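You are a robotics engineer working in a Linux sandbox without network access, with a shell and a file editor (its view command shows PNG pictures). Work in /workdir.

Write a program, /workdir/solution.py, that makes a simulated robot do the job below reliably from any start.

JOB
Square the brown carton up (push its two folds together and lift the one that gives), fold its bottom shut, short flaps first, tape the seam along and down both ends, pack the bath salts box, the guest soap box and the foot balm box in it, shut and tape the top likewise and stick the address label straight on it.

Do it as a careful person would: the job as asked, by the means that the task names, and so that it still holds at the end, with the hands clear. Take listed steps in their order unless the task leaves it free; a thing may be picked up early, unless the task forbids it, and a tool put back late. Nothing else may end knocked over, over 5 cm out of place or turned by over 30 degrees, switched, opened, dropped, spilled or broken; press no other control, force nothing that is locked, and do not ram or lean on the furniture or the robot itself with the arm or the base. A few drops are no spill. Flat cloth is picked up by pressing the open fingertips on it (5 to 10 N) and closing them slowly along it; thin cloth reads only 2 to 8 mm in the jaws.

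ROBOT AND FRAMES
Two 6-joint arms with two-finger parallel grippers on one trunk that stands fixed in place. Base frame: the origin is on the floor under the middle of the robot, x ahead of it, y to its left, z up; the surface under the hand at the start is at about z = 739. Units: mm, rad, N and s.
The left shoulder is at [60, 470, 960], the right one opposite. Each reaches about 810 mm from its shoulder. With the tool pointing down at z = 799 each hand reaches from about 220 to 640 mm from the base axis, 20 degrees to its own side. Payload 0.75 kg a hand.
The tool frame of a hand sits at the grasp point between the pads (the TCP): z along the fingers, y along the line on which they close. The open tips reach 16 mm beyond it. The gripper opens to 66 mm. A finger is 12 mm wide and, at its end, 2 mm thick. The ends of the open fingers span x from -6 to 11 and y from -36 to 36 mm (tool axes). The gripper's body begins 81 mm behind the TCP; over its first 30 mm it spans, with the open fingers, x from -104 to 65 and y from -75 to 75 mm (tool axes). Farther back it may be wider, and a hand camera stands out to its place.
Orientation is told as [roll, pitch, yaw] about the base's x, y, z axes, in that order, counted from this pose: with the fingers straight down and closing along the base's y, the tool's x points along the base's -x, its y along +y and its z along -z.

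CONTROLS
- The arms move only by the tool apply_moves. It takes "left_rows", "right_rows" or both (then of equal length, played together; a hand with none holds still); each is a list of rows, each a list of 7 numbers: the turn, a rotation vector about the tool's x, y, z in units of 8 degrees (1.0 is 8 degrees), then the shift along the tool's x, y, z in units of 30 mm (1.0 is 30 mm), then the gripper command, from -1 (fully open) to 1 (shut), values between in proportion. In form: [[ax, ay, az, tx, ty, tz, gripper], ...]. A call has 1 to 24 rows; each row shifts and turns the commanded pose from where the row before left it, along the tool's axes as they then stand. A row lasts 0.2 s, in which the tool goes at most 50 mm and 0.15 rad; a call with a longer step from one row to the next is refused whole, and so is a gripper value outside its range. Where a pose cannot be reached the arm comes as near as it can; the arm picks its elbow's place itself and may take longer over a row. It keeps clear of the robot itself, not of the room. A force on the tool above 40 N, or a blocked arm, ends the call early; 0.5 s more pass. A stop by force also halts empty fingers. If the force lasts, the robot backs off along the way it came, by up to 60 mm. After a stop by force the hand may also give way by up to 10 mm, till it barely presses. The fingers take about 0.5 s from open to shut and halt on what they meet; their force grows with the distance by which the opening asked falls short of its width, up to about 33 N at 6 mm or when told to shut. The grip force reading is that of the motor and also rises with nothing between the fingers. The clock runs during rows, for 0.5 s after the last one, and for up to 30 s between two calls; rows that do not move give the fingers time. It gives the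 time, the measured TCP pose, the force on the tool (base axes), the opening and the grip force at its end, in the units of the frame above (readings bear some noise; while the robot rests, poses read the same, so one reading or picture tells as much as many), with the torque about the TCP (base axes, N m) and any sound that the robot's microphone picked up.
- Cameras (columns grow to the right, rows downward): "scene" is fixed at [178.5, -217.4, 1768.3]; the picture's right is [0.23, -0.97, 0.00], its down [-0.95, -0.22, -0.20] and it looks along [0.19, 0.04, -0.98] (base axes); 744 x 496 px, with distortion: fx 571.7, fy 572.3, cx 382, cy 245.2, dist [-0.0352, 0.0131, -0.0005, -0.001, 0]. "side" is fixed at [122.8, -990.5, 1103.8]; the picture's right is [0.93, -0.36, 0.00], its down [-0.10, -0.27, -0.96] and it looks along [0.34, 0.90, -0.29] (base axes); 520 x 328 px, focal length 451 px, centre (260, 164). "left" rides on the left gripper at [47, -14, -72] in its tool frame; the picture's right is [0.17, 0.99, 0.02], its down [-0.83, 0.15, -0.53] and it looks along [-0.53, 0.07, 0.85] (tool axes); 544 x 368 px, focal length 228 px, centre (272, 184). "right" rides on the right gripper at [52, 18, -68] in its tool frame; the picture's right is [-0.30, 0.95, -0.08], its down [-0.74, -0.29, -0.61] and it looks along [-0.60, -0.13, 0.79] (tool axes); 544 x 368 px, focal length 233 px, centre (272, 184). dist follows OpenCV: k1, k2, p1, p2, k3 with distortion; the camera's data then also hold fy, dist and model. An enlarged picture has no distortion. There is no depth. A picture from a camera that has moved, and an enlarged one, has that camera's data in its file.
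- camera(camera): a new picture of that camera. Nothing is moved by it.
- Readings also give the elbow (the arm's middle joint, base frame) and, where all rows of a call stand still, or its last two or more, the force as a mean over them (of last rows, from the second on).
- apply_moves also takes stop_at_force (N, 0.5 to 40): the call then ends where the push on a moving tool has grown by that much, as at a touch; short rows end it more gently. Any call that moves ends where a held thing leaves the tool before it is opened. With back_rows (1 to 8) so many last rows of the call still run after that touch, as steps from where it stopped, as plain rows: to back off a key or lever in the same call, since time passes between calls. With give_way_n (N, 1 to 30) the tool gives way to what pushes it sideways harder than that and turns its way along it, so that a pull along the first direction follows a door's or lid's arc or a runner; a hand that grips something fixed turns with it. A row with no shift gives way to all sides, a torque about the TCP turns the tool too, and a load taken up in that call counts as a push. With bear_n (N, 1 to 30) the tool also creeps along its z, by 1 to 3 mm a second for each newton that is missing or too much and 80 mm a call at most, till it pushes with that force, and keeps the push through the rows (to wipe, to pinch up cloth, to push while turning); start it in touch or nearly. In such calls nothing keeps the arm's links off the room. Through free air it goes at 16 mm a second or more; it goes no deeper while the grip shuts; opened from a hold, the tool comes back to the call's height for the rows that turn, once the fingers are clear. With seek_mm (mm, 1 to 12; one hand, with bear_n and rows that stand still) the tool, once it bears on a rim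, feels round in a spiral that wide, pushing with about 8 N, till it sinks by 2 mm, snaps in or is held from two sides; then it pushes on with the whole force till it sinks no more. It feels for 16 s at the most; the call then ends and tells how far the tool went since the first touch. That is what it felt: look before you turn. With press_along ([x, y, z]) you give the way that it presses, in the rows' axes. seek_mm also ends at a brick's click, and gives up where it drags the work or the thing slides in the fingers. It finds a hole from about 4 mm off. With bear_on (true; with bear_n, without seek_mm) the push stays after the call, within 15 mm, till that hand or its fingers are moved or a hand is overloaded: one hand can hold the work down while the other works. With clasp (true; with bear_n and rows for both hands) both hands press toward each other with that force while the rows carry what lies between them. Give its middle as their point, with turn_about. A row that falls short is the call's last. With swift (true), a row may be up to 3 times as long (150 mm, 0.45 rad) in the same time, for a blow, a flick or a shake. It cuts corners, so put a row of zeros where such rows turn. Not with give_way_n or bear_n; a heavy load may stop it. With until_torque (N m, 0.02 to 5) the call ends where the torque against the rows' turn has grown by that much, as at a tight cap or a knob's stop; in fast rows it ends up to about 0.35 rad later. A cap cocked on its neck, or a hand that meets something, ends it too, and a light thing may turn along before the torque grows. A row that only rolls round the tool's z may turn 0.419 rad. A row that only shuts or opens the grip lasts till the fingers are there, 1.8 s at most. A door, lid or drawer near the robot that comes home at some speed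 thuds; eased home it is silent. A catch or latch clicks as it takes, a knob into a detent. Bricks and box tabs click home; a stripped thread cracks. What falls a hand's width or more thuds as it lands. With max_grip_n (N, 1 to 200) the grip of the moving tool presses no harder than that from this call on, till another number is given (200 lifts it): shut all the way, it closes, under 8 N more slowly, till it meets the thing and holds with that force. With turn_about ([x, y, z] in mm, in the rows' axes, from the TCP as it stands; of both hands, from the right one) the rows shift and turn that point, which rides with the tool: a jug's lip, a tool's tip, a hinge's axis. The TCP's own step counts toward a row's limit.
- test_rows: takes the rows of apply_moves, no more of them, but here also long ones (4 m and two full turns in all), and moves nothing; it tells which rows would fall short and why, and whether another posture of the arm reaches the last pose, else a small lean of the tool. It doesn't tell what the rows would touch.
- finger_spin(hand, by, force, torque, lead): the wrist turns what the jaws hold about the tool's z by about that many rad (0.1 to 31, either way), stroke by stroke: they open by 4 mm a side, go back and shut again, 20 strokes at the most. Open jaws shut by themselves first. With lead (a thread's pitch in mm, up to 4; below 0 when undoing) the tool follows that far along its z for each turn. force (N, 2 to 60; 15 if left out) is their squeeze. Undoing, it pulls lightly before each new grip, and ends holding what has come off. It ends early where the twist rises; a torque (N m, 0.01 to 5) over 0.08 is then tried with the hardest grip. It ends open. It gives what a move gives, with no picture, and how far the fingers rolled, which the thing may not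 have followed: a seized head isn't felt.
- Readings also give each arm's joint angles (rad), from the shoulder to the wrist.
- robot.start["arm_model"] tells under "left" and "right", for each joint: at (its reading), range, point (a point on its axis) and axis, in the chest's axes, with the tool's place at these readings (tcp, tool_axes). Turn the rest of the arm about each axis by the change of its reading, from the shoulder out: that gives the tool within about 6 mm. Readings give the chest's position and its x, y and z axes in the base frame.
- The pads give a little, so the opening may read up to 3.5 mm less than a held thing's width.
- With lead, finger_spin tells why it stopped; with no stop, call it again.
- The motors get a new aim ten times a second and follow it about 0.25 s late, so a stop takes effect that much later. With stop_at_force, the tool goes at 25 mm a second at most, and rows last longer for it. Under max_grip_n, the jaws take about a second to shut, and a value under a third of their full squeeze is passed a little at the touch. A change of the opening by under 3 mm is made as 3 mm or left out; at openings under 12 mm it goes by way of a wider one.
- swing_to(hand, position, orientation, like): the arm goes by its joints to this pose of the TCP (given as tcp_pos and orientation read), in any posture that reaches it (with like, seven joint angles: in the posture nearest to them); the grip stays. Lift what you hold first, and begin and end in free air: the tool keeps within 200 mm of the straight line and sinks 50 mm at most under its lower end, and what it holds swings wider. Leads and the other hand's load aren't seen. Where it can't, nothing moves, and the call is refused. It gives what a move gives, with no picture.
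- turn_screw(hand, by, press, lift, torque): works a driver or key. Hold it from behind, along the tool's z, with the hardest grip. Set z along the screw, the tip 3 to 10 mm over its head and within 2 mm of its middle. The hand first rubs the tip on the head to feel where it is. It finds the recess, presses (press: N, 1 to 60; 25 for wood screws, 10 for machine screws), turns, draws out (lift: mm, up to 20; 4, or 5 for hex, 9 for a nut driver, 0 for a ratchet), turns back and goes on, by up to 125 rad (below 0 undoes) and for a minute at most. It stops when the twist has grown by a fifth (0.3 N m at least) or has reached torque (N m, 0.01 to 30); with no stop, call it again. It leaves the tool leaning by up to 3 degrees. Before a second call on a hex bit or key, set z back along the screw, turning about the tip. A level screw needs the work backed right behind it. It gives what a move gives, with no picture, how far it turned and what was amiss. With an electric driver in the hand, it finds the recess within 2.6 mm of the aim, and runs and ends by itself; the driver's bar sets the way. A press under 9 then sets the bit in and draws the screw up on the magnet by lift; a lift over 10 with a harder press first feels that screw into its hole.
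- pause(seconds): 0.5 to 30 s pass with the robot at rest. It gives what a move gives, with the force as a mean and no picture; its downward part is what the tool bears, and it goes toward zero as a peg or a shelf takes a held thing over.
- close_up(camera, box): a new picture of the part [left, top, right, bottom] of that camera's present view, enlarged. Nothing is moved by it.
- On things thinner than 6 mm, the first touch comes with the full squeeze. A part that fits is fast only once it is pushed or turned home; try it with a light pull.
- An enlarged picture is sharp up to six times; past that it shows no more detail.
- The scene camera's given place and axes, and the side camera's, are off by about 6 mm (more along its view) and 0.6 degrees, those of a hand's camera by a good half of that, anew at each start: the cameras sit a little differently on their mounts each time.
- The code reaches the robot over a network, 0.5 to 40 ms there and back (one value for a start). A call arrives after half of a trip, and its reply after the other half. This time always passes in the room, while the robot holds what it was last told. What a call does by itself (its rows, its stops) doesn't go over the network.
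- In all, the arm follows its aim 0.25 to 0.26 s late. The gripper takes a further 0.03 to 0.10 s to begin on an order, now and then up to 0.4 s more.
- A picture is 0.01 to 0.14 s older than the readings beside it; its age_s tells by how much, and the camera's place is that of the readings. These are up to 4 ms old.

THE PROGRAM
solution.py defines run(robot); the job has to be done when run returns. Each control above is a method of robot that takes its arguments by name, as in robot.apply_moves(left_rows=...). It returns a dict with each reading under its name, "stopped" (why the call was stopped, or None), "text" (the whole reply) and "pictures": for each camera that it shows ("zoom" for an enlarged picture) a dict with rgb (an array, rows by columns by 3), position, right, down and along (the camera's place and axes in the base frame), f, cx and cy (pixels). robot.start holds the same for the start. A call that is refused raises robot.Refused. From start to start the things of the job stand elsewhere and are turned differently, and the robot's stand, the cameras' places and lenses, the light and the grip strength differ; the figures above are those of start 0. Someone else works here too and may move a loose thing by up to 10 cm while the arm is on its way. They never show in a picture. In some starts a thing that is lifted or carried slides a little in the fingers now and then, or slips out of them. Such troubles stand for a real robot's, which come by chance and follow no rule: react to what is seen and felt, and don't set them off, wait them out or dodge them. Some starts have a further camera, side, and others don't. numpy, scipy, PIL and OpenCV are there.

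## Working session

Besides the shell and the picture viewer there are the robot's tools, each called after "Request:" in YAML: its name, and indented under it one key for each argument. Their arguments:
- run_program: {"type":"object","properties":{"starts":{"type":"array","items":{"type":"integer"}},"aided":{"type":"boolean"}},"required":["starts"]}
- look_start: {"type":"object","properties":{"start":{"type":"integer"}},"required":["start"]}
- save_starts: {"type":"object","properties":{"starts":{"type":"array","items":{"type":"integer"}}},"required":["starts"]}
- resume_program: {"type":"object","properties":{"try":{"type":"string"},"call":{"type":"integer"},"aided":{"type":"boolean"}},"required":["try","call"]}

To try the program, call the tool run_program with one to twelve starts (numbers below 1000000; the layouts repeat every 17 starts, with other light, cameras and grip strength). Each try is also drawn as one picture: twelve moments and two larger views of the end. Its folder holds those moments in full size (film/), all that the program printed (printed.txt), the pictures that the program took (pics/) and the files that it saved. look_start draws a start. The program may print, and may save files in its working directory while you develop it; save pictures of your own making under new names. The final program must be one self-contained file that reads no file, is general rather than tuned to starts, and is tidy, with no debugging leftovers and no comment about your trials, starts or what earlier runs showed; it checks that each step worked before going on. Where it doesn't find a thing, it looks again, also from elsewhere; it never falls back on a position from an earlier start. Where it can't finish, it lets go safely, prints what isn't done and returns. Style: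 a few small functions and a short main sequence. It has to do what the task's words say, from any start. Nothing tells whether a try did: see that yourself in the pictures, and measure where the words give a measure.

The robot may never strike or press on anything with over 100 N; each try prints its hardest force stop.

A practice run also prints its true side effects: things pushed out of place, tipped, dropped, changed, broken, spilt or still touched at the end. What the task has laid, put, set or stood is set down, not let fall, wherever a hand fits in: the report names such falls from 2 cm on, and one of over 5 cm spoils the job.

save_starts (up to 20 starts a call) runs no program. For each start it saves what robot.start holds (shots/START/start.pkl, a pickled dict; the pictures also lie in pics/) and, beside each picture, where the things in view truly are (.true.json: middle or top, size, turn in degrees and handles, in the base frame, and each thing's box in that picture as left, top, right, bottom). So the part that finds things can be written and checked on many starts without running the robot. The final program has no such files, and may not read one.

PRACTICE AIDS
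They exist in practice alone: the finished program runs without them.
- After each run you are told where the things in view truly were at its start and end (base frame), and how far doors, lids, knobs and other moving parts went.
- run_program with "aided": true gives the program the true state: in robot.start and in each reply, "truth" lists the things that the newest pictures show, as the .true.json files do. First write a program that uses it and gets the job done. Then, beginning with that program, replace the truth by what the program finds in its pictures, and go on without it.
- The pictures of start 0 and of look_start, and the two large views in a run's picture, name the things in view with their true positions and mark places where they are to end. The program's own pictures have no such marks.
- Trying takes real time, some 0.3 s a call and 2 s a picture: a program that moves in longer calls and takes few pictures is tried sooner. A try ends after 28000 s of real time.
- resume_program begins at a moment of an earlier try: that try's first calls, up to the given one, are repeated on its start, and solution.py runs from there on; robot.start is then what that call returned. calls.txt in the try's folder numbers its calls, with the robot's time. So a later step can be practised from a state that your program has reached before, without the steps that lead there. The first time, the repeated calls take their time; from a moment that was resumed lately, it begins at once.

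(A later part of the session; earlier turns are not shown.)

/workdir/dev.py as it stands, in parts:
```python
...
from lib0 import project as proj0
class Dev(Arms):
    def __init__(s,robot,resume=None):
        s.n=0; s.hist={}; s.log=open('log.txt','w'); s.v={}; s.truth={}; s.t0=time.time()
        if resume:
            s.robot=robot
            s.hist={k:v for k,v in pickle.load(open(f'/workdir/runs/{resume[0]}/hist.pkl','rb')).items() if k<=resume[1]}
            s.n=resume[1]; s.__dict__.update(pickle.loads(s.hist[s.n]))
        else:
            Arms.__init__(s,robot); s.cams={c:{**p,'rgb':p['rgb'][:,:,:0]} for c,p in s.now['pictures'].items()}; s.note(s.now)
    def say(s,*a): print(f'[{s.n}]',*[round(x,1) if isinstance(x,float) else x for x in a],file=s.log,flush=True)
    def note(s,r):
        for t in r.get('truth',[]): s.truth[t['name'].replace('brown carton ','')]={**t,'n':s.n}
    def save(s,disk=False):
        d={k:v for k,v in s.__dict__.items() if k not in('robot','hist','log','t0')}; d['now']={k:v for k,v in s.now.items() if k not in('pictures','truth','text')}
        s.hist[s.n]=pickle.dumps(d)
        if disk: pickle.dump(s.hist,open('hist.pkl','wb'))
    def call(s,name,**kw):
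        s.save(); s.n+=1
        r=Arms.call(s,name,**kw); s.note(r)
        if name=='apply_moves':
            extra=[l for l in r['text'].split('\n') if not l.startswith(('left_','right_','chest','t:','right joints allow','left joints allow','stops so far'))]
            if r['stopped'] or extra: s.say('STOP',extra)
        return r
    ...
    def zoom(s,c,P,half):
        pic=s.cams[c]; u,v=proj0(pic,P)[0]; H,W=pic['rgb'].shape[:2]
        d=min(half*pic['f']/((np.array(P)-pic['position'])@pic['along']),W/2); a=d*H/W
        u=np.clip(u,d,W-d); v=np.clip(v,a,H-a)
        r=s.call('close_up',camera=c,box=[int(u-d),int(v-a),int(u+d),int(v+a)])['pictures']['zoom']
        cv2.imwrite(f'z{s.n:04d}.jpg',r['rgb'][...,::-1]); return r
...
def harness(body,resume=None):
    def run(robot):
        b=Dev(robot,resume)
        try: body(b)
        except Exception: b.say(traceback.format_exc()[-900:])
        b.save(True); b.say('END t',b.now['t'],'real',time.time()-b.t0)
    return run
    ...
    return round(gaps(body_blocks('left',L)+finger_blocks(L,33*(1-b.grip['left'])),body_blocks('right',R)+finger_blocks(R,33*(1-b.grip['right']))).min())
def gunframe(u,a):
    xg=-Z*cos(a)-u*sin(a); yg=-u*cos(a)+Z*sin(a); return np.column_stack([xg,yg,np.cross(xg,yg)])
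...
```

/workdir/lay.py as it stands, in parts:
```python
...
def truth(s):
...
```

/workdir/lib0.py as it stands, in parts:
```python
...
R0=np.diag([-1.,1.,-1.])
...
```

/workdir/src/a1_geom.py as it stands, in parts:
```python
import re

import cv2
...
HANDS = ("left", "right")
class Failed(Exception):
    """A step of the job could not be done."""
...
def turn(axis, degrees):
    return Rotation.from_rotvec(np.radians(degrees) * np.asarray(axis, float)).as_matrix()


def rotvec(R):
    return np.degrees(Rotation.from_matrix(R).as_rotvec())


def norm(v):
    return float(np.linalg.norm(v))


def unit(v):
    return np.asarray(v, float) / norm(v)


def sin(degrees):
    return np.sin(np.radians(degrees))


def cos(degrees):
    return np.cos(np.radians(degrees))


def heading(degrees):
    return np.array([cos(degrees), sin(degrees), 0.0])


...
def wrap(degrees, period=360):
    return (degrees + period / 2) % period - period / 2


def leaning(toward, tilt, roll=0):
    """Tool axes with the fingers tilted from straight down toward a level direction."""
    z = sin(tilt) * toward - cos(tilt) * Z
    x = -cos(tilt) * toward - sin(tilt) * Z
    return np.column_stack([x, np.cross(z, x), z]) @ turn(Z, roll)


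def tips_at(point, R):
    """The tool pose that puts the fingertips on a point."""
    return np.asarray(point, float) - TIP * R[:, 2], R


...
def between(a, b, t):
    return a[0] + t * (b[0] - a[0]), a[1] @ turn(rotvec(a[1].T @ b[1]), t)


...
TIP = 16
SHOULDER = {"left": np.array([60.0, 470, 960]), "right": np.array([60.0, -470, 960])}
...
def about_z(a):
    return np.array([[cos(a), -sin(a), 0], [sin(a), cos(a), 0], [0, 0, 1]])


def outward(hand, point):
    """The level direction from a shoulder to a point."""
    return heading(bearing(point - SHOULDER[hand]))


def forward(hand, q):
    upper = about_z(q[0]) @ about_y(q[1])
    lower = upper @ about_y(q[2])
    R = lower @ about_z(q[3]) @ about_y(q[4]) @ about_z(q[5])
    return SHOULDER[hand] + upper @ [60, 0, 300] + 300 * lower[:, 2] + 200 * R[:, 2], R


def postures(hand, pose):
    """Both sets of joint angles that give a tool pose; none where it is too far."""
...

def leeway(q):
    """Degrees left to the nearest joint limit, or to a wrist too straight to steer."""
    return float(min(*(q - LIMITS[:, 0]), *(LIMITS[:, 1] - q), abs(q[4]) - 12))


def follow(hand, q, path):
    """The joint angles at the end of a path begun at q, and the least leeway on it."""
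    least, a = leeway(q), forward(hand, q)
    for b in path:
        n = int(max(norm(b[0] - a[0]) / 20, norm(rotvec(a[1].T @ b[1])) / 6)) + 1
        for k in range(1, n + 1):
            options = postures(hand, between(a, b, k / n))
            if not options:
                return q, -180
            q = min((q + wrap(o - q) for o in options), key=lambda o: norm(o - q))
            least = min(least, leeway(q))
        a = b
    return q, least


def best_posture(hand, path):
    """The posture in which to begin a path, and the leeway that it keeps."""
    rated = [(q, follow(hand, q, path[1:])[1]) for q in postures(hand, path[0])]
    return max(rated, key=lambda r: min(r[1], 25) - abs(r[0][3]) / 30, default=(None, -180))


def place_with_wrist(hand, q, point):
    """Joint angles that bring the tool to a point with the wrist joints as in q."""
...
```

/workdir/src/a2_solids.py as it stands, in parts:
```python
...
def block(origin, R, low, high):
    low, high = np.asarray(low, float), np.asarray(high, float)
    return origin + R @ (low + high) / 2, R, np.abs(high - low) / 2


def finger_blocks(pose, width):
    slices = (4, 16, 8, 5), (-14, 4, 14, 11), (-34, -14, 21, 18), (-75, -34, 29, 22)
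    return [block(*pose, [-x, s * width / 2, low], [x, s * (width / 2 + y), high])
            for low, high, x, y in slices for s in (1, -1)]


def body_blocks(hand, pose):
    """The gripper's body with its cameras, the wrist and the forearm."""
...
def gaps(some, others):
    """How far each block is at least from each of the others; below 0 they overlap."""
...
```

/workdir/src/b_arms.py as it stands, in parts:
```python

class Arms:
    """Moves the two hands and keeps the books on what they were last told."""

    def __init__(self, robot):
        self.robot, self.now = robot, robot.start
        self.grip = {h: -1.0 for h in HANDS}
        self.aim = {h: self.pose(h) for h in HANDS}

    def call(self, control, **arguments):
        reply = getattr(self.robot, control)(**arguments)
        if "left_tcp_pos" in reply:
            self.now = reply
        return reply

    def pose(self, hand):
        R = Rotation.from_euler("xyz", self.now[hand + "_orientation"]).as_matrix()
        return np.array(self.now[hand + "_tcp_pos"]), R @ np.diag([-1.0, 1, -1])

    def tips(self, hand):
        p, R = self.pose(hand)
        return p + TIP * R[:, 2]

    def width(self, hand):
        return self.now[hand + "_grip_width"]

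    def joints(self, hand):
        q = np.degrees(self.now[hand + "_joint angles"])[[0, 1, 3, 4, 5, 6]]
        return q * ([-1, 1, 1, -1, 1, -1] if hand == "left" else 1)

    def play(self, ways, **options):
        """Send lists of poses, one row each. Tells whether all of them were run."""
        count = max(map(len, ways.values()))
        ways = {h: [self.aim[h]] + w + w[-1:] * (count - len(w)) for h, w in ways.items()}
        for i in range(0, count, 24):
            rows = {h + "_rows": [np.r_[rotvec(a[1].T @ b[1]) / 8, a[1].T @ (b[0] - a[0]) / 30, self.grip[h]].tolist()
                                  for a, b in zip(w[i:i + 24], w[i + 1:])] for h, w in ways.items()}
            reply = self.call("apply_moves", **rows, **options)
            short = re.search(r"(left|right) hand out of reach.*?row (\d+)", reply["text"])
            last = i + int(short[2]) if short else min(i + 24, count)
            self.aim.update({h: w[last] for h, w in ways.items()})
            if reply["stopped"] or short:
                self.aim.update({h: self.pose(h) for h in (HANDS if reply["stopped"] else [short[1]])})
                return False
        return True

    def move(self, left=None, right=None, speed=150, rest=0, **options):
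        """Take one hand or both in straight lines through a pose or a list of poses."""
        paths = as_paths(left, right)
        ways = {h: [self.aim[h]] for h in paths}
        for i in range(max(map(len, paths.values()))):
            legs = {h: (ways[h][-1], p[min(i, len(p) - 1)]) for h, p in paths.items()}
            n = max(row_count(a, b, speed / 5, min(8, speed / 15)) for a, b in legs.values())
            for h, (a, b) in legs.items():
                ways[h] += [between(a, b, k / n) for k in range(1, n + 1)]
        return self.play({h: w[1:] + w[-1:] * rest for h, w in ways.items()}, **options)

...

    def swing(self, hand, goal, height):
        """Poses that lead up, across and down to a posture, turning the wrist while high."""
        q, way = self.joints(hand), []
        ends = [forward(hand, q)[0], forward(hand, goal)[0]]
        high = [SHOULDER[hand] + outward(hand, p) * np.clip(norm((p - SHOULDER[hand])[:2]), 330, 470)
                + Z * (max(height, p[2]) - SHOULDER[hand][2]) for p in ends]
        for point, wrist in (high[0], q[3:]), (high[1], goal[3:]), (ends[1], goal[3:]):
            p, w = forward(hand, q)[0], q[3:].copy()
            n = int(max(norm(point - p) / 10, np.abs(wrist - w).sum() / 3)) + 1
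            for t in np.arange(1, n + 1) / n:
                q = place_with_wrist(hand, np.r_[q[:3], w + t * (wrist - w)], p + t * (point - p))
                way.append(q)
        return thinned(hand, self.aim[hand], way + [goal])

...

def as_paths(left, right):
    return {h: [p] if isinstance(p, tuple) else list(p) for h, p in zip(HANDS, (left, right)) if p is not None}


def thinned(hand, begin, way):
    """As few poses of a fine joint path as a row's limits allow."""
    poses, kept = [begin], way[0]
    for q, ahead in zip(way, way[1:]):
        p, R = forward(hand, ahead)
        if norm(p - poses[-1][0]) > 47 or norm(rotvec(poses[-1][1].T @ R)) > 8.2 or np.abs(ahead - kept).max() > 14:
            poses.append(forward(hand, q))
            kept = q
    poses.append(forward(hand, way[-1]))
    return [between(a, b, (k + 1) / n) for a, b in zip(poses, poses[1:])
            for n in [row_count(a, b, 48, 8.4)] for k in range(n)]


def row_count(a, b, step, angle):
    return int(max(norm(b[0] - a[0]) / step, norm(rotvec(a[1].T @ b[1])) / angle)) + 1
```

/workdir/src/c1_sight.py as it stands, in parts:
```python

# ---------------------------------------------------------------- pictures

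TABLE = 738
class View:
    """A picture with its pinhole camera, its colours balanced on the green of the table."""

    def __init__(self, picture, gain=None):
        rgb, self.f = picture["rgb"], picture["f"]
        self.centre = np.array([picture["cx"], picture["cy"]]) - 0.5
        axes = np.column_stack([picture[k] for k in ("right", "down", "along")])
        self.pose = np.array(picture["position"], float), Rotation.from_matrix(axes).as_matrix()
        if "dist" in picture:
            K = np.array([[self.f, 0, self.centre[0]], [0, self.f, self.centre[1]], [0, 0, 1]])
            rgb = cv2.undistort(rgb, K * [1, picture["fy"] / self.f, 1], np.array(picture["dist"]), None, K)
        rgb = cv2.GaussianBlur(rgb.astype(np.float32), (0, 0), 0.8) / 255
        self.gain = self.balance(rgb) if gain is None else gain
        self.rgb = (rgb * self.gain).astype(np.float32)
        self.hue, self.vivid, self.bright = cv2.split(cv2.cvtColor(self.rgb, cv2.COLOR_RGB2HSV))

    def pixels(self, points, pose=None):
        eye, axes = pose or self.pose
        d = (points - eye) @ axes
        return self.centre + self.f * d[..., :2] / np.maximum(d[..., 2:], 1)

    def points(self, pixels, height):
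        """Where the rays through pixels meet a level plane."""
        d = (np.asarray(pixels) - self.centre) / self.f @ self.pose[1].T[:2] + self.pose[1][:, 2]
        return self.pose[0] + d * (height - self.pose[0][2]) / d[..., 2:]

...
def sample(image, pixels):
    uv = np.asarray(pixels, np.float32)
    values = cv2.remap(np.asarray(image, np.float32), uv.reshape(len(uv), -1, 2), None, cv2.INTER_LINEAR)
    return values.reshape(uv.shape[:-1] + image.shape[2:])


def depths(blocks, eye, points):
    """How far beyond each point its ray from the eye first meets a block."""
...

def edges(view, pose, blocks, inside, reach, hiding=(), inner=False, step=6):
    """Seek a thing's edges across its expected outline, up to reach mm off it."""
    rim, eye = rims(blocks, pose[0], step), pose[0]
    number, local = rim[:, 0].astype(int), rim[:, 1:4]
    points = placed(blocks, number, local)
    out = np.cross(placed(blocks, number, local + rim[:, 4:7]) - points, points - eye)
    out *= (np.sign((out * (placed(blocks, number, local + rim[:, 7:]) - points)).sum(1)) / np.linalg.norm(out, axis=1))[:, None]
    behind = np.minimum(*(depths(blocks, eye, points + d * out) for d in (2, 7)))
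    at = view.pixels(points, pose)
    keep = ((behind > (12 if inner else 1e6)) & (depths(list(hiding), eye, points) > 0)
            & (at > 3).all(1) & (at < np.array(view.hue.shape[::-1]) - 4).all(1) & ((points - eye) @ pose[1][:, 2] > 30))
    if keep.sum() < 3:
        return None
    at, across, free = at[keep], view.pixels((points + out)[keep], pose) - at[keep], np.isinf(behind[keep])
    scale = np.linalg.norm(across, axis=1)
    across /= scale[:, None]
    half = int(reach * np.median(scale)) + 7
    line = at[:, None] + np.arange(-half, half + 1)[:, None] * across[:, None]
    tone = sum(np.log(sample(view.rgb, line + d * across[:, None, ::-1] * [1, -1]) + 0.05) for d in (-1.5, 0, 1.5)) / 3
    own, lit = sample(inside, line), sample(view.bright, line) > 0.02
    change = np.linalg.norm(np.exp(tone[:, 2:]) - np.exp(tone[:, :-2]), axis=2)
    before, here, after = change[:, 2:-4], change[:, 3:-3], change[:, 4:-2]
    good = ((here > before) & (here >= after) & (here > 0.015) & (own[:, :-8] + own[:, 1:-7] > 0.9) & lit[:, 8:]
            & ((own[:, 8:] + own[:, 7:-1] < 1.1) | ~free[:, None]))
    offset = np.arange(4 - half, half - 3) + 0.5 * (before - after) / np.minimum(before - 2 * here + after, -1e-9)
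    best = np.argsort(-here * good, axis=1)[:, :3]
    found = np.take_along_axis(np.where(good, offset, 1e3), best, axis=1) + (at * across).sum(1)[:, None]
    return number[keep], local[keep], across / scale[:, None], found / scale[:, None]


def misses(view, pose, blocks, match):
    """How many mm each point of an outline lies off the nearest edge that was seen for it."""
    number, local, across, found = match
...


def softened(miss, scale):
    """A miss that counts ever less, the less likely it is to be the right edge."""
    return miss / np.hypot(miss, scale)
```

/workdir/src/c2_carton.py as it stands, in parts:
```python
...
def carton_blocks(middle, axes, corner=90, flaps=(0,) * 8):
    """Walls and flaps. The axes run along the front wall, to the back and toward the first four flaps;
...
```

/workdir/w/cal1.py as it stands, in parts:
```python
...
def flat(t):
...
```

```bash
cd /workdir && python3 - <<'E'
s=open('src/a1_geom.py').read()
s=s.replace('''def leeway(q):''','''def nearest(hand, pose, q):
    """The joint angles for a pose that lie nearest to q; None where it is too far."""
    return min((q + wrap(o - q) for o in postures(hand, pose)), key=lambda o: norm(o - q), default=None)


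def nudged(hand, pose, q, by):
    """Where a pose that rides on the hand gets to when the joints turn on from q."""
    (p0, R0), (p1, R1) = forward(hand, q), forward(hand, q + by)
    return p1 + R1 @ R0.T @ (pose[0] - p0), R1 @ R0.T @ pose[1]


def leeway(q):''')
s=s.replace('''            options = postures(hand, between(a, b, k / n))
            if not options:
                return q, -180
            q = min((q + wrap(o - q) for o in options), key=lambda o: norm(o - q))
''','''            q = nearest(hand, between(a, b, k / n), q)
            if q is None:
                return q, -180
''')
open('src/a1_geom.py','w').write(s)
s=open('src/b_arms.py').read()
a=s.index("    def __init__"); e=s.index("    def move(")
s=s[:a]+'''    def __init__(self, robot):
        self.robot, self.now, self.sounds = robot, robot.start, []
        self.grip = {h: -1.0 for h in HANDS}
        self.offsets = {h: np.zeros(6) for h in HANDS}
        self.aim, self.sent, self.unsure = {}, {}, set()
        self.take_stock(*HANDS)

    def call(self, control, **arguments):
        reply = getattr(self.robot, control)(**arguments)
        if "left_tcp_pos" in reply:
            self.now = reply
        self.sounds += re.findall(r"rip|snap|thud", " ".join(re.findall(r"heard.*", reply["text"])))
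        return reply

    def take_stock(self, *hands):
        for hand in hands:
            self.aim[hand], self.sent[hand] = self.pose(hand), self.reading(hand)
        self.unsure.update(hands)

    def reading(self, hand):
        R = Rotation.from_euler("xyz", self.now[hand + "_orientation"]).as_matrix()
        return np.array(self.now[hand + "_tcp_pos"]), R @ DOWN

    def joints(self, hand):
        q = np.degrees(self.now[hand + "_joint angles"])[[0, 1, 3, 4, 5, 6]]
        return q * ([-1, 1, 1, -1, 1, -1] if hand == "left" else 1) + self.offsets[hand]

    def pose(self, hand):
        return nudged(hand, self.reading(hand), self.joints(hand) - self.offsets[hand], self.offsets[hand])

    def tips(self, hand):
        p, R = self.pose(hand)
        return p + TIP * R[:, 2]

    def width(self, hand):
        return self.now[hand + "_grip_width"]

    def as_read(self, hand, way):
        """What the arm has to be told in order to go truly through these poses."""
        q, told = self.joints(hand), []
        for pose in way:
            q = q if (near := nearest(hand, pose, q)) is None else near
            told.append(nudged(hand, pose, q, -self.offsets[hand]))
        return told

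    def play(self, ways, **options):
        """Send lists of poses, a row for each. Tells whether all of them were run."""
        count = max(map(len, ways.values()))
        told = {h: [self.sent[h]] + self.as_read(h, w + w[-1:] * (count - len(w))) for h, w in ways.items()}
        parts = [max(row_count(w[i], w[i + 1], 49, 8.5) for w in told.values()) for i in range(count)]
        told = {h: w[:1] + [between(a, b, (k + 1) / n) for a, b, n in zip(w, w[1:], parts) for k in range(n)]
                for h, w in told.items()}
        for i in range(0, sum(parts), 24):
            rows = {h + "_rows": [np.r_[rotvec(a[1].T @ b[1]) / 8, a[1].T @ (b[0] - a[0]) / 30, self.grip[h]].tolist()
                                  for a, b in zip(w[i:i + 24], w[i + 1:])] for h, w in told.items()}
            reply = self.call("apply_moves", **rows, **options)
            short = re.search(r"(left|right) hand out of reach.*?row (\\d+)", reply["text"])
            self.sent.update({h: w[i + int(short[2]) if short else min(i + 24, sum(parts))] for h, w in told.items()})
            if reply["stopped"] or short:
                self.aim.update({h: nudged(h, self.sent[h], self.joints(h), self.offsets[h]) for h in ways})
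                self.take_stock(*(HANDS if reply["stopped"] else [short[1]]))
                return False
        self.aim.update({h: w[-1] for h, w in ways.items()})
        return True

'''+s[e:]
a=s.index("    def swing("); e=s.index("def as_paths")
s=s[:a]+'''    def reach(self, left=None, right=None, height=1060, **widths):
        """Go through free air to where paths begin, in postures that suit the whole paths."""
        self.grip.update({h[:-6]: 1 - w / 33 for h, w in widths.items()})
        goals = {h: best_posture(h, path) for h, path in as_paths(left, right).items()}
        if min(room for _, room in goals.values()) < 0:
            raise Failed("a place is out of reach")
        if not any(self.play({h: swing(h, self.joints(h), q, height) for h, (q, _) in goals.items()}) for _ in range(3)):
            raise Failed("an arm was stopped on its way")
        for hand in self.unsure & set(goals):
            p, R = self.sent[hand]
            with contextlib.suppress(self.robot.Refused):
                self.call("swing_to", hand=hand, position=p.tolist(), like=list(self.now[hand + "_joint angles"]),
                          orientation=Rotation.from_matrix(R @ DOWN).as_euler("xyz").tolist())
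                self.unsure.remove(hand)


def swing(hand, q, goal, height):
    """Poses that lead up, across and down from one posture to another, turning the wrist while high."""
    way, ends = [q], [forward(hand, q)[0], forward(hand, goal)[0]]
    high = [SHOULDER[hand] + outward(hand, p) * np.clip(norm((p - SHOULDER[hand])[:2]), 330, 500)
            + Z * (max(height, p[2]) - SHOULDER[hand][2]) for p in ends]
    for point, wrist in (high[0], q[3:]), (high[1], goal[3:]), (ends[1], goal[3:]):
        p, w = forward(hand, q)[0], q[3:].copy()
        steps = np.linspace(0, 1, int(max(norm(point - p) / 10, np.abs(wrist - w).sum() / 3)) + 2)[1:]
        steerable = np.cumsum((np.abs(w[1] + steps * (wrist[1] - w[1])) > 20) + 0.001)
        for t, twist in zip(steps, steerable / steerable[-1]):
            q = place_with_wrist(hand, np.r_[q[:3], w + [twist, t, t] * (wrist - w)], p + t * (point - p))
            way.append(q)
    return thinned(hand, way + [goal])


'''+s[e:]
a=s.index("def thinned"); e=s.index("def row_count")
s=s[:a]+'''def thinned(hand, way):
    """As few poses of a fine joint path as a row's limits allow."""
    kept = way[:1]
    for q, ahead in zip(way, way[1:]):
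        if row_count(forward(hand, kept[-1]), forward(hand, ahead), 46, 8) > 1 or np.abs(ahead - kept[-1]).max() > 14:
            kept.append(q)
    return [forward(hand, q) for q in kept[1:] + way[-1:]]


'''+s[e:]
s=s.replace("\nclass Arms:","\n\n# ---------------------------------------------------------------- moving\n\nDOWN = np.diag([-1.0, 1, -1])\n\n\nclass Arms:")
open('src/b_arms.py','w').write(s)
s=open('src/a1_geom.py').read().replace("import re\n","import contextlib\nimport itertools\nimport re\n"); open('src/a1_geom.py','w').write(s)
E
cat >> src/a2_solids.py <<'E'


def hand_blocks(hand, pose, width=66):
    return finger_blocks(pose, width) + body_blocks(hand, pose)


def gap(some, others):
    return float(gaps(some, others).min()) if some and others else np.inf


def corners(blocks):
    return np.array([c + R @ (h * s) for c, R, h in blocks for s in itertools.product((1, -1), repeat=3)])


TRUNK = [block(np.zeros(3), np.eye(3), [-200, -600, 600], [172, 600, 842])]
E
cat >> src/c1_sight.py <<'E'


def fit(scenery, guess, doubt, reaches, inner=False, step=6):
    """Adjust a model's numbers till its outline lies on the edges seen.

    scenery(numbers) lists (view, camera pose, blocks, mask of the thing's colour). Gives the numbers
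    and, for each view, the share of the outline that was found."""
    x = guess = np.array(guess, float)
    for reach in reaches:
        matches = [edges(*sight, reach, inner, step) for sight in scenery(x)]

        def errors(y):
            return [np.zeros(0) if m is None else misses(*sight[:3], m) for sight, m in zip(scenery(y), matches)]

        x = optimize.least_squares(lambda y: np.r_[softened(np.concatenate(errors(y)), reach / 2), (y - guess) / doubt / 2],
                                   x, x_scale=doubt, diff_step=None, ftol=1e-4, max_nfev=25).x
    return x, np.array([(np.abs(e) < 2).sum() / max(len(e), 20) for e in errors(x)])


class Eyes:
    """Takes pictures and knows how far the cameras sit off their given places."""

    def __init__(self, arms):
        self.arms, self.whole = arms, None
        self.gain, self.mount = {}, {camera: np.zeros(6) for camera in HANDS + ("scene",)}

    def look(self, camera="scene", points=None):
        """A picture; from the scene camera, the part of it that holds the points."""
        arms = self.arms
        if points is None:
            picture = arms.call("camera", camera=camera)["pictures"][camera]
        else:
            at, size = self.whole.pixels(points), np.array(self.whole.hue.shape[::-1])
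            low = np.clip(at.min(0), 0, size - 60)
            box = np.r_[low, np.clip(at.max(0), low + 60, size)]
            picture = arms.call("close_up", camera=camera, box=[int(v) for v in box])["pictures"]["zoom"]
        view = View(picture, self.gain.get(camera))
        view.camera, view.given, self.gain[camera] = camera, view.pose, view.gain
        view.joints = arms.joints(camera) - arms.offsets[camera] if camera in HANDS else None
        view.hiding = [b for h in HANDS for b in hand_blocks(h, arms.pose(h), arms.width(h))[:8 if h == camera else None]]
        view.pose = corrected(view, self.mount[camera], arms.offsets.get(camera))
        if camera == "scene" and points is None:
            self.whole = view
        return view

    def around(self, point, radius):
        return self.look("scene", point + radius * np.array([heading(a) for a in range(0, 360, 30)]))


def corrected(view, mount, offsets):
    eye, axes = view.given
    pose = eye + axes @ mount[:3], axes @ turn(mount[3:], 1)
    return pose if view.joints is None else nudged(view.camera, pose, view.joints, offsets)
E
python3 - <<'E'
s=open('/workdir/src/c1_sight.py').read()
s=s.replace("reach, hiding=(), inner=False, step=6)","reach, inner, step)").replace("depths(list(hiding), eye","depths(view.hiding, eye").replace(" diff_step=None,","")
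open('/workdir/src/c1_sight.py','w').write(s)
E
cat > src/c3_find.py <<'E'


# ---------------------------------------------------------------- finding the things

def patches(view, mask, height, smooth=3):
    """The patches of a mask as rectangles on a level plane, the largest first: middle, length, width, yaw, fill."""
    mask = cv2.morphologyEx(mask.astype(np.uint8), cv2.MORPH_OPEN, np.ones((smooth, smooth)))
    found = []
    for contour in cv2.findContours(mask, cv2.RETR_EXTERNAL, cv2.CHAIN_APPROX_SIMPLE)[0]:
        ground = view.points(contour[:, 0], height)[:, :2].astype(np.float32)
        middle, (a, b), yaw = cv2.minAreaRect(ground)
        if a * b > 150 and 150 < middle[0] < 1000 and abs(middle[1]) < 900:
            found.append((np.r_[middle, height], max(a, b), min(a, b), yaw + 90 * (b > a), cv2.contourArea(ground) / (a * b)))
    return sorted(found, key=lambda p: -p[1] * p[2] * p[4])


def lying(x, y, table, yaw, corner=2):
    """The carton on its front wall, whose middle is at x, y: middle, axes and corner angle."""
    ex = heading(yaw)
    middle = np.array([x, y, table + CARD]) + WIDE / 2 * (cos(corner) * ex + sin(corner) * Z)
    return middle, np.column_stack([ex, Z, np.cross(ex, Z)]), corner


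def flat_mask(view):
    return view.mask(BROWN[:4] + (0.33,))


def find_flat(view, table):
    """x, y and yaw of the flat carton's lower long wall."""
    for middle, length, width, yaw, fill in patches(view, flat_mask(view), table + 8, 5):
        if abs(length - 370) < 30 and abs(width - 252) < 30 and fill > 0.6:
            def slot(a):
                return sample(view.bright, view.pixels(middle + np.mgrid[-42:-29, -110:111:44, :1].T[0, [0, 5]] @ about_z(a).T)).min(1).sum()
            yaw = wrap(min(yaw, yaw + 180, key=slot))
            x, seen = fit(lambda x: [(view, view.pose, carton_blocks(*lying(*x[:2], table, x[2])), flat_mask(view))],
                          np.r_[(middle - 75 * heading(yaw))[:2], yaw], [20, 20, 5], (12, 6))
            return x
E
cat > src/d_calibrate.py <<'E'


# ---------------------------------------------------------------- calibration

PARK = {"left": tips_at([300, 640, 1020], DOWN), "right": tips_at([290, -740, 1020], DOWN)}


def viewpoints(hand, camera, target, q, count=8):
    """Postures, as unlike as possible, in which a hand's camera looks at a point; each near the one before."""
    options = []
    for toward, tilt, roll, distance in itertools.product(range(0, 360, 45), (10, 45, 75), range(0, 360, 45), (280, 400)):
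        R = leaning(heading(toward), tilt, roll)
        gaze = R @ camera[1] @ unit([0, -0.25, 1])
        pose = target - distance * gaze - R @ camera[0], R
        if gaze[2] < -0.55 and pose[0][2] < 1150:
            option, room = best_posture(hand, [pose])
            span = corners(hand_blocks(hand, pose)[:12]) if room > 12 and abs(option[3]) < 100 else None
            if span is not None and span[:, 2].min() > 880 and 130 < span[:, 0].min() and span[:, 0].max() < 570:
                options.append(option)
    chosen = [q]
    for _ in range(count):
        chosen.append(max(options, key=lambda o: min(norm((o - c) * [3, 3, 3, 1, 1, 0.7]) for c in chosen)))
    for i in range(1, count):
        chosen[i:] = sorted(chosen[i:], key=lambda o: norm(o - chosen[i - 1]))
    return chosen[1:]


def calibrate(arms, eyes, views, flat):
    """Find the joints' offsets, the cameras' places and the table's height from views of the flat carton."""
    masks = [flat_mask(view) for view in views]
    parts = {"scene": slice(4, 10), "left": slice(10, 22), "right": slice(22, 34)}

    def scenery(x):
        blocks = carton_blocks(*lying(*x[:4]))
        return [(v, corrected(v, *np.split(x[parts[v.camera]], [6])), blocks, m) for v, m in zip(views, masks)]

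    hand = [3, 3, 4, 0.35, 0.35, 0.35, 1, 1, 1, 2, 2, 4]
    x, seen = fit(scenery, np.r_[flat[:2], TABLE, flat[2], np.zeros(30)], [30, 30, 10, 3, 5, 5, 10, 0.6, 0.6, 0.6] + 2 * hand,
                  (70, 35, 15, 6, 3), step=14)
    if np.median(seen) < 0.6:
        raise Failed("the cameras do not agree on where the carton lies")
    for camera, part in parts.items():
        eyes.mount[camera] = x[part][:6]
    for hand in HANDS:
        arms.offsets[hand] = x[parts[hand]][6:]
    return x[:4], seen
E
python3 - <<'E'
s=open('/workdir/dev.py').read()
s=s[:s.index("def gunframe")]
s=s.replace("s.hist[s.n]=pickle.dumps(d)","s.hist[s.n]=dumps(d,s)").replace("pickle.loads(s.hist[s.n])","loads(s.hist[s.n],s)")
s=s.replace("class Dev(Arms):",'''import io
def dumps(d,me):
    class P(pickle.Pickler):
        def persistent_id(_,o): return 'me' if o is me else None
    f=io.BytesIO(); P(f).dump(d); return f.getvalue()
def loads(x,me):
    class U(pickle.Unpickler):
        def persistent_load(_,i): return me
    return U(io.BytesIO(x)).load()
def _vs(v): return {**{k:x for k,x in v.__dict__.items() if k not in('rgb','hue','vivid','bright','hiding')},'shape':v.hue.shape}
def _vl(v,d): v.__dict__.update(d); v.hue=np.broadcast_to(0,d['shape'])
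View.__getstate__,View.__setstate__=_vs,_vl
class Dev(Arms):''')
s=s.replace("r=Arms.call(s,name,**kw); s.note(r)","""r=Arms.call(s,name,**kw); s.note(r)
        if name in('camera','close_up'):
            pic=list(r['pictures'].values())[0]; pickle.dump(pic,open(f'p{s.n:04d}.pkl','wb'))""")
open('/workdir/dev.py','w').write(s)
E
cat > solution.py <<'E'
import sys; sys.path.insert(0,'/workdir')
from dev import *
def body(b):
    cams={}
    for h in HANDS:
        p,R=b.pose(h); e,A=View(b.now['pictures'][h],1).pose; cams[h]=R.T@(e-p),R.T@A
    b.reach(**PARK); E=b.v['E']=Eyes(b); v=E.look(); flat=find_flat(v,TABLE); t=b.truth['brown carton']; b.say(flat,t['centre'],t['yaw'])
    mid=lying(*flat[:2],TABLE,flat[2])[0]; V=[E.around(mid,270)]
    E.around(np.array([470,170,740]),340); E.around(np.array([520,-520,740]),360)
    for h in HANDS:
        for q in viewpoints(h,cams[h],mid,b.joints(h)):
            b.reach(**{h:forward(h,q)},height=980); V.append(E.look(h))
        b.reach(**{h:PARK[h]})
    t0=time.time(); x,seen=calibrate(b,E,V,flat); b.say(x,t['foot_top_z'],seen.round(2).tolist(),time.time()-t0); b.say(b.offsets,E.mount)
run=harness(body)
E
python3 - <<'E'
import sys; sys.path.insert(0,'/workdir')
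from dev import *
import lay
for s in range(34):
    st=pickle.load(open(f'shots/{s}/start.pkl','rb')); t=lay.truth(s)['brown carton']
    class R: start=st
    b=Arms(R); v=View(st['pictures']['scene']); v.hiding=[]; f=find_flat(v,TABLE)
    o=[]
    if s<17:
      for h in HANDS:
        p,Q=b.pose(h); e,A=View(st['pictures'][h],1).pose
        V=viewpoints(h,(Q.T@(e-p),Q.T@A),lying(*t['centre'][:2],TABLE,t['yaw'])[0],b.joints(h)); o.append(np.ptp(V,axis=0).astype(int))
    print(s,None if f is None else f-[*t['centre'][:2],t['yaw']],*o,end='\n' if s<17 else ' ')
print([v for k,v in lay.truth(11).items() if v.get('size',[0])[0]>300])
E
```

```text
0 [-5.8  5.4 -0.2] [ 16  11  26  68  17 189] [103  60  96 118  67 289]
1 [  26.7 -147.9  178.7] [ 16  41  70  72  62 278] [ 91  86 104  92  79 312]
2 [18.  16.9  1.1] [ 25  31  45  89  22 250] [101  66  95  93  51 298]
3 [-1.2 -1.1 -0.4] [ 13  18  46  60  20 241] [ 84  68 102  99  73 277]
4 [-11.3   8.3  -0.4] [ 19  25  32  68  18 226] [ 77  79 110 118  77 284]
5 [12.  -4.1 -0.3] [ 34  18  43  82  23 319] [ 74  73 105 119  77 271]
6 [-3.6 -1.3  0.1] [ 23  38  55  72  39 272] [ 86  73 106 119  65 296]
7 [-14.5  15.7   0.1] [ 19  31  52  85  25 186] [ 86  73  95 106  63 289]
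8 [ 1.1 11.   0.5] [ 36  21  36  92  49 297] [ 83  69  97  98  82 295]
9 None [ 11  32  45  62  29 242] [ 74  72 102 110  63 299]
10 [-5.2  2.2  0.1] [  9  10  29  65  16 145] [104  68 113 120  78 282]
11 [ 6.5 -6.3 -1.1] [ 16  16  38  17  21 248] [113  72  77  60  56 246]
12 [ 1.6 -1.5  0.4] [ 27  29  37  84  35 260] [ 68  77 104 107  79 285]
13 [ 3.1 -0.2 -0.2] [ 24  33  46  77  30 263] [ 88  76 115  88  66 305]
14 [ 6.6  2.4 -0.1] [ 12  10  28  59  16 148] [ 99  76 104  90  56 315]
15 None [ 29  25  41  67  25 248] [107  71 123 113  85 284]
16 None [ 25  30  39  81  34 261] [ 81  75  94 106  78 299]
17 [ -3.6 -10.9  -0.5] 18 [2.3 2.3 0.1] 19 [ 3.5  6.5 -0.6] 20 None 21 [ 2.1 -6.4 -0.5] 22 None 23 [ 0.5 -3.5 -0.1] 24 None 25 [11.2 -8.  -0. ] 26 [ -64.7 -142.9  180.6] 27 None 28 [15.3 -1.1  1.2] 29 [-6.7  1.7  0.1] 30 [-2.8 -2.7 -1.2] 31 [4.1 2.9 1.1] 32 [ 4.8 -5.1 -0.2] 33 None [{'name': 'red tape gun', 'centre': [354.0, -632.0, 759.0], 'size': [307.0, 125.0, 58.0], 'yaw': 3.0, 'tilt': 0, 'foot_top_z': [730.0, 788.0], 'handles': [[261.0, -655.0, 759.0]]}, {'name': 'carton leaflet', 'centre': [730.0, -442.0, 863.0], 'size': [420.0, 193.0, 265.0], 'yaw': -107.0, 'tilt': 0, 'foot_top_z': [730.0, 996.0], 'box': [46, 245, 86, 282]}]
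```

```bash
cd /workdir && sed -i 's/(280, 400))/(280, 400, 540))/' src/d_calibrate.py
```

```text
(no output)
```

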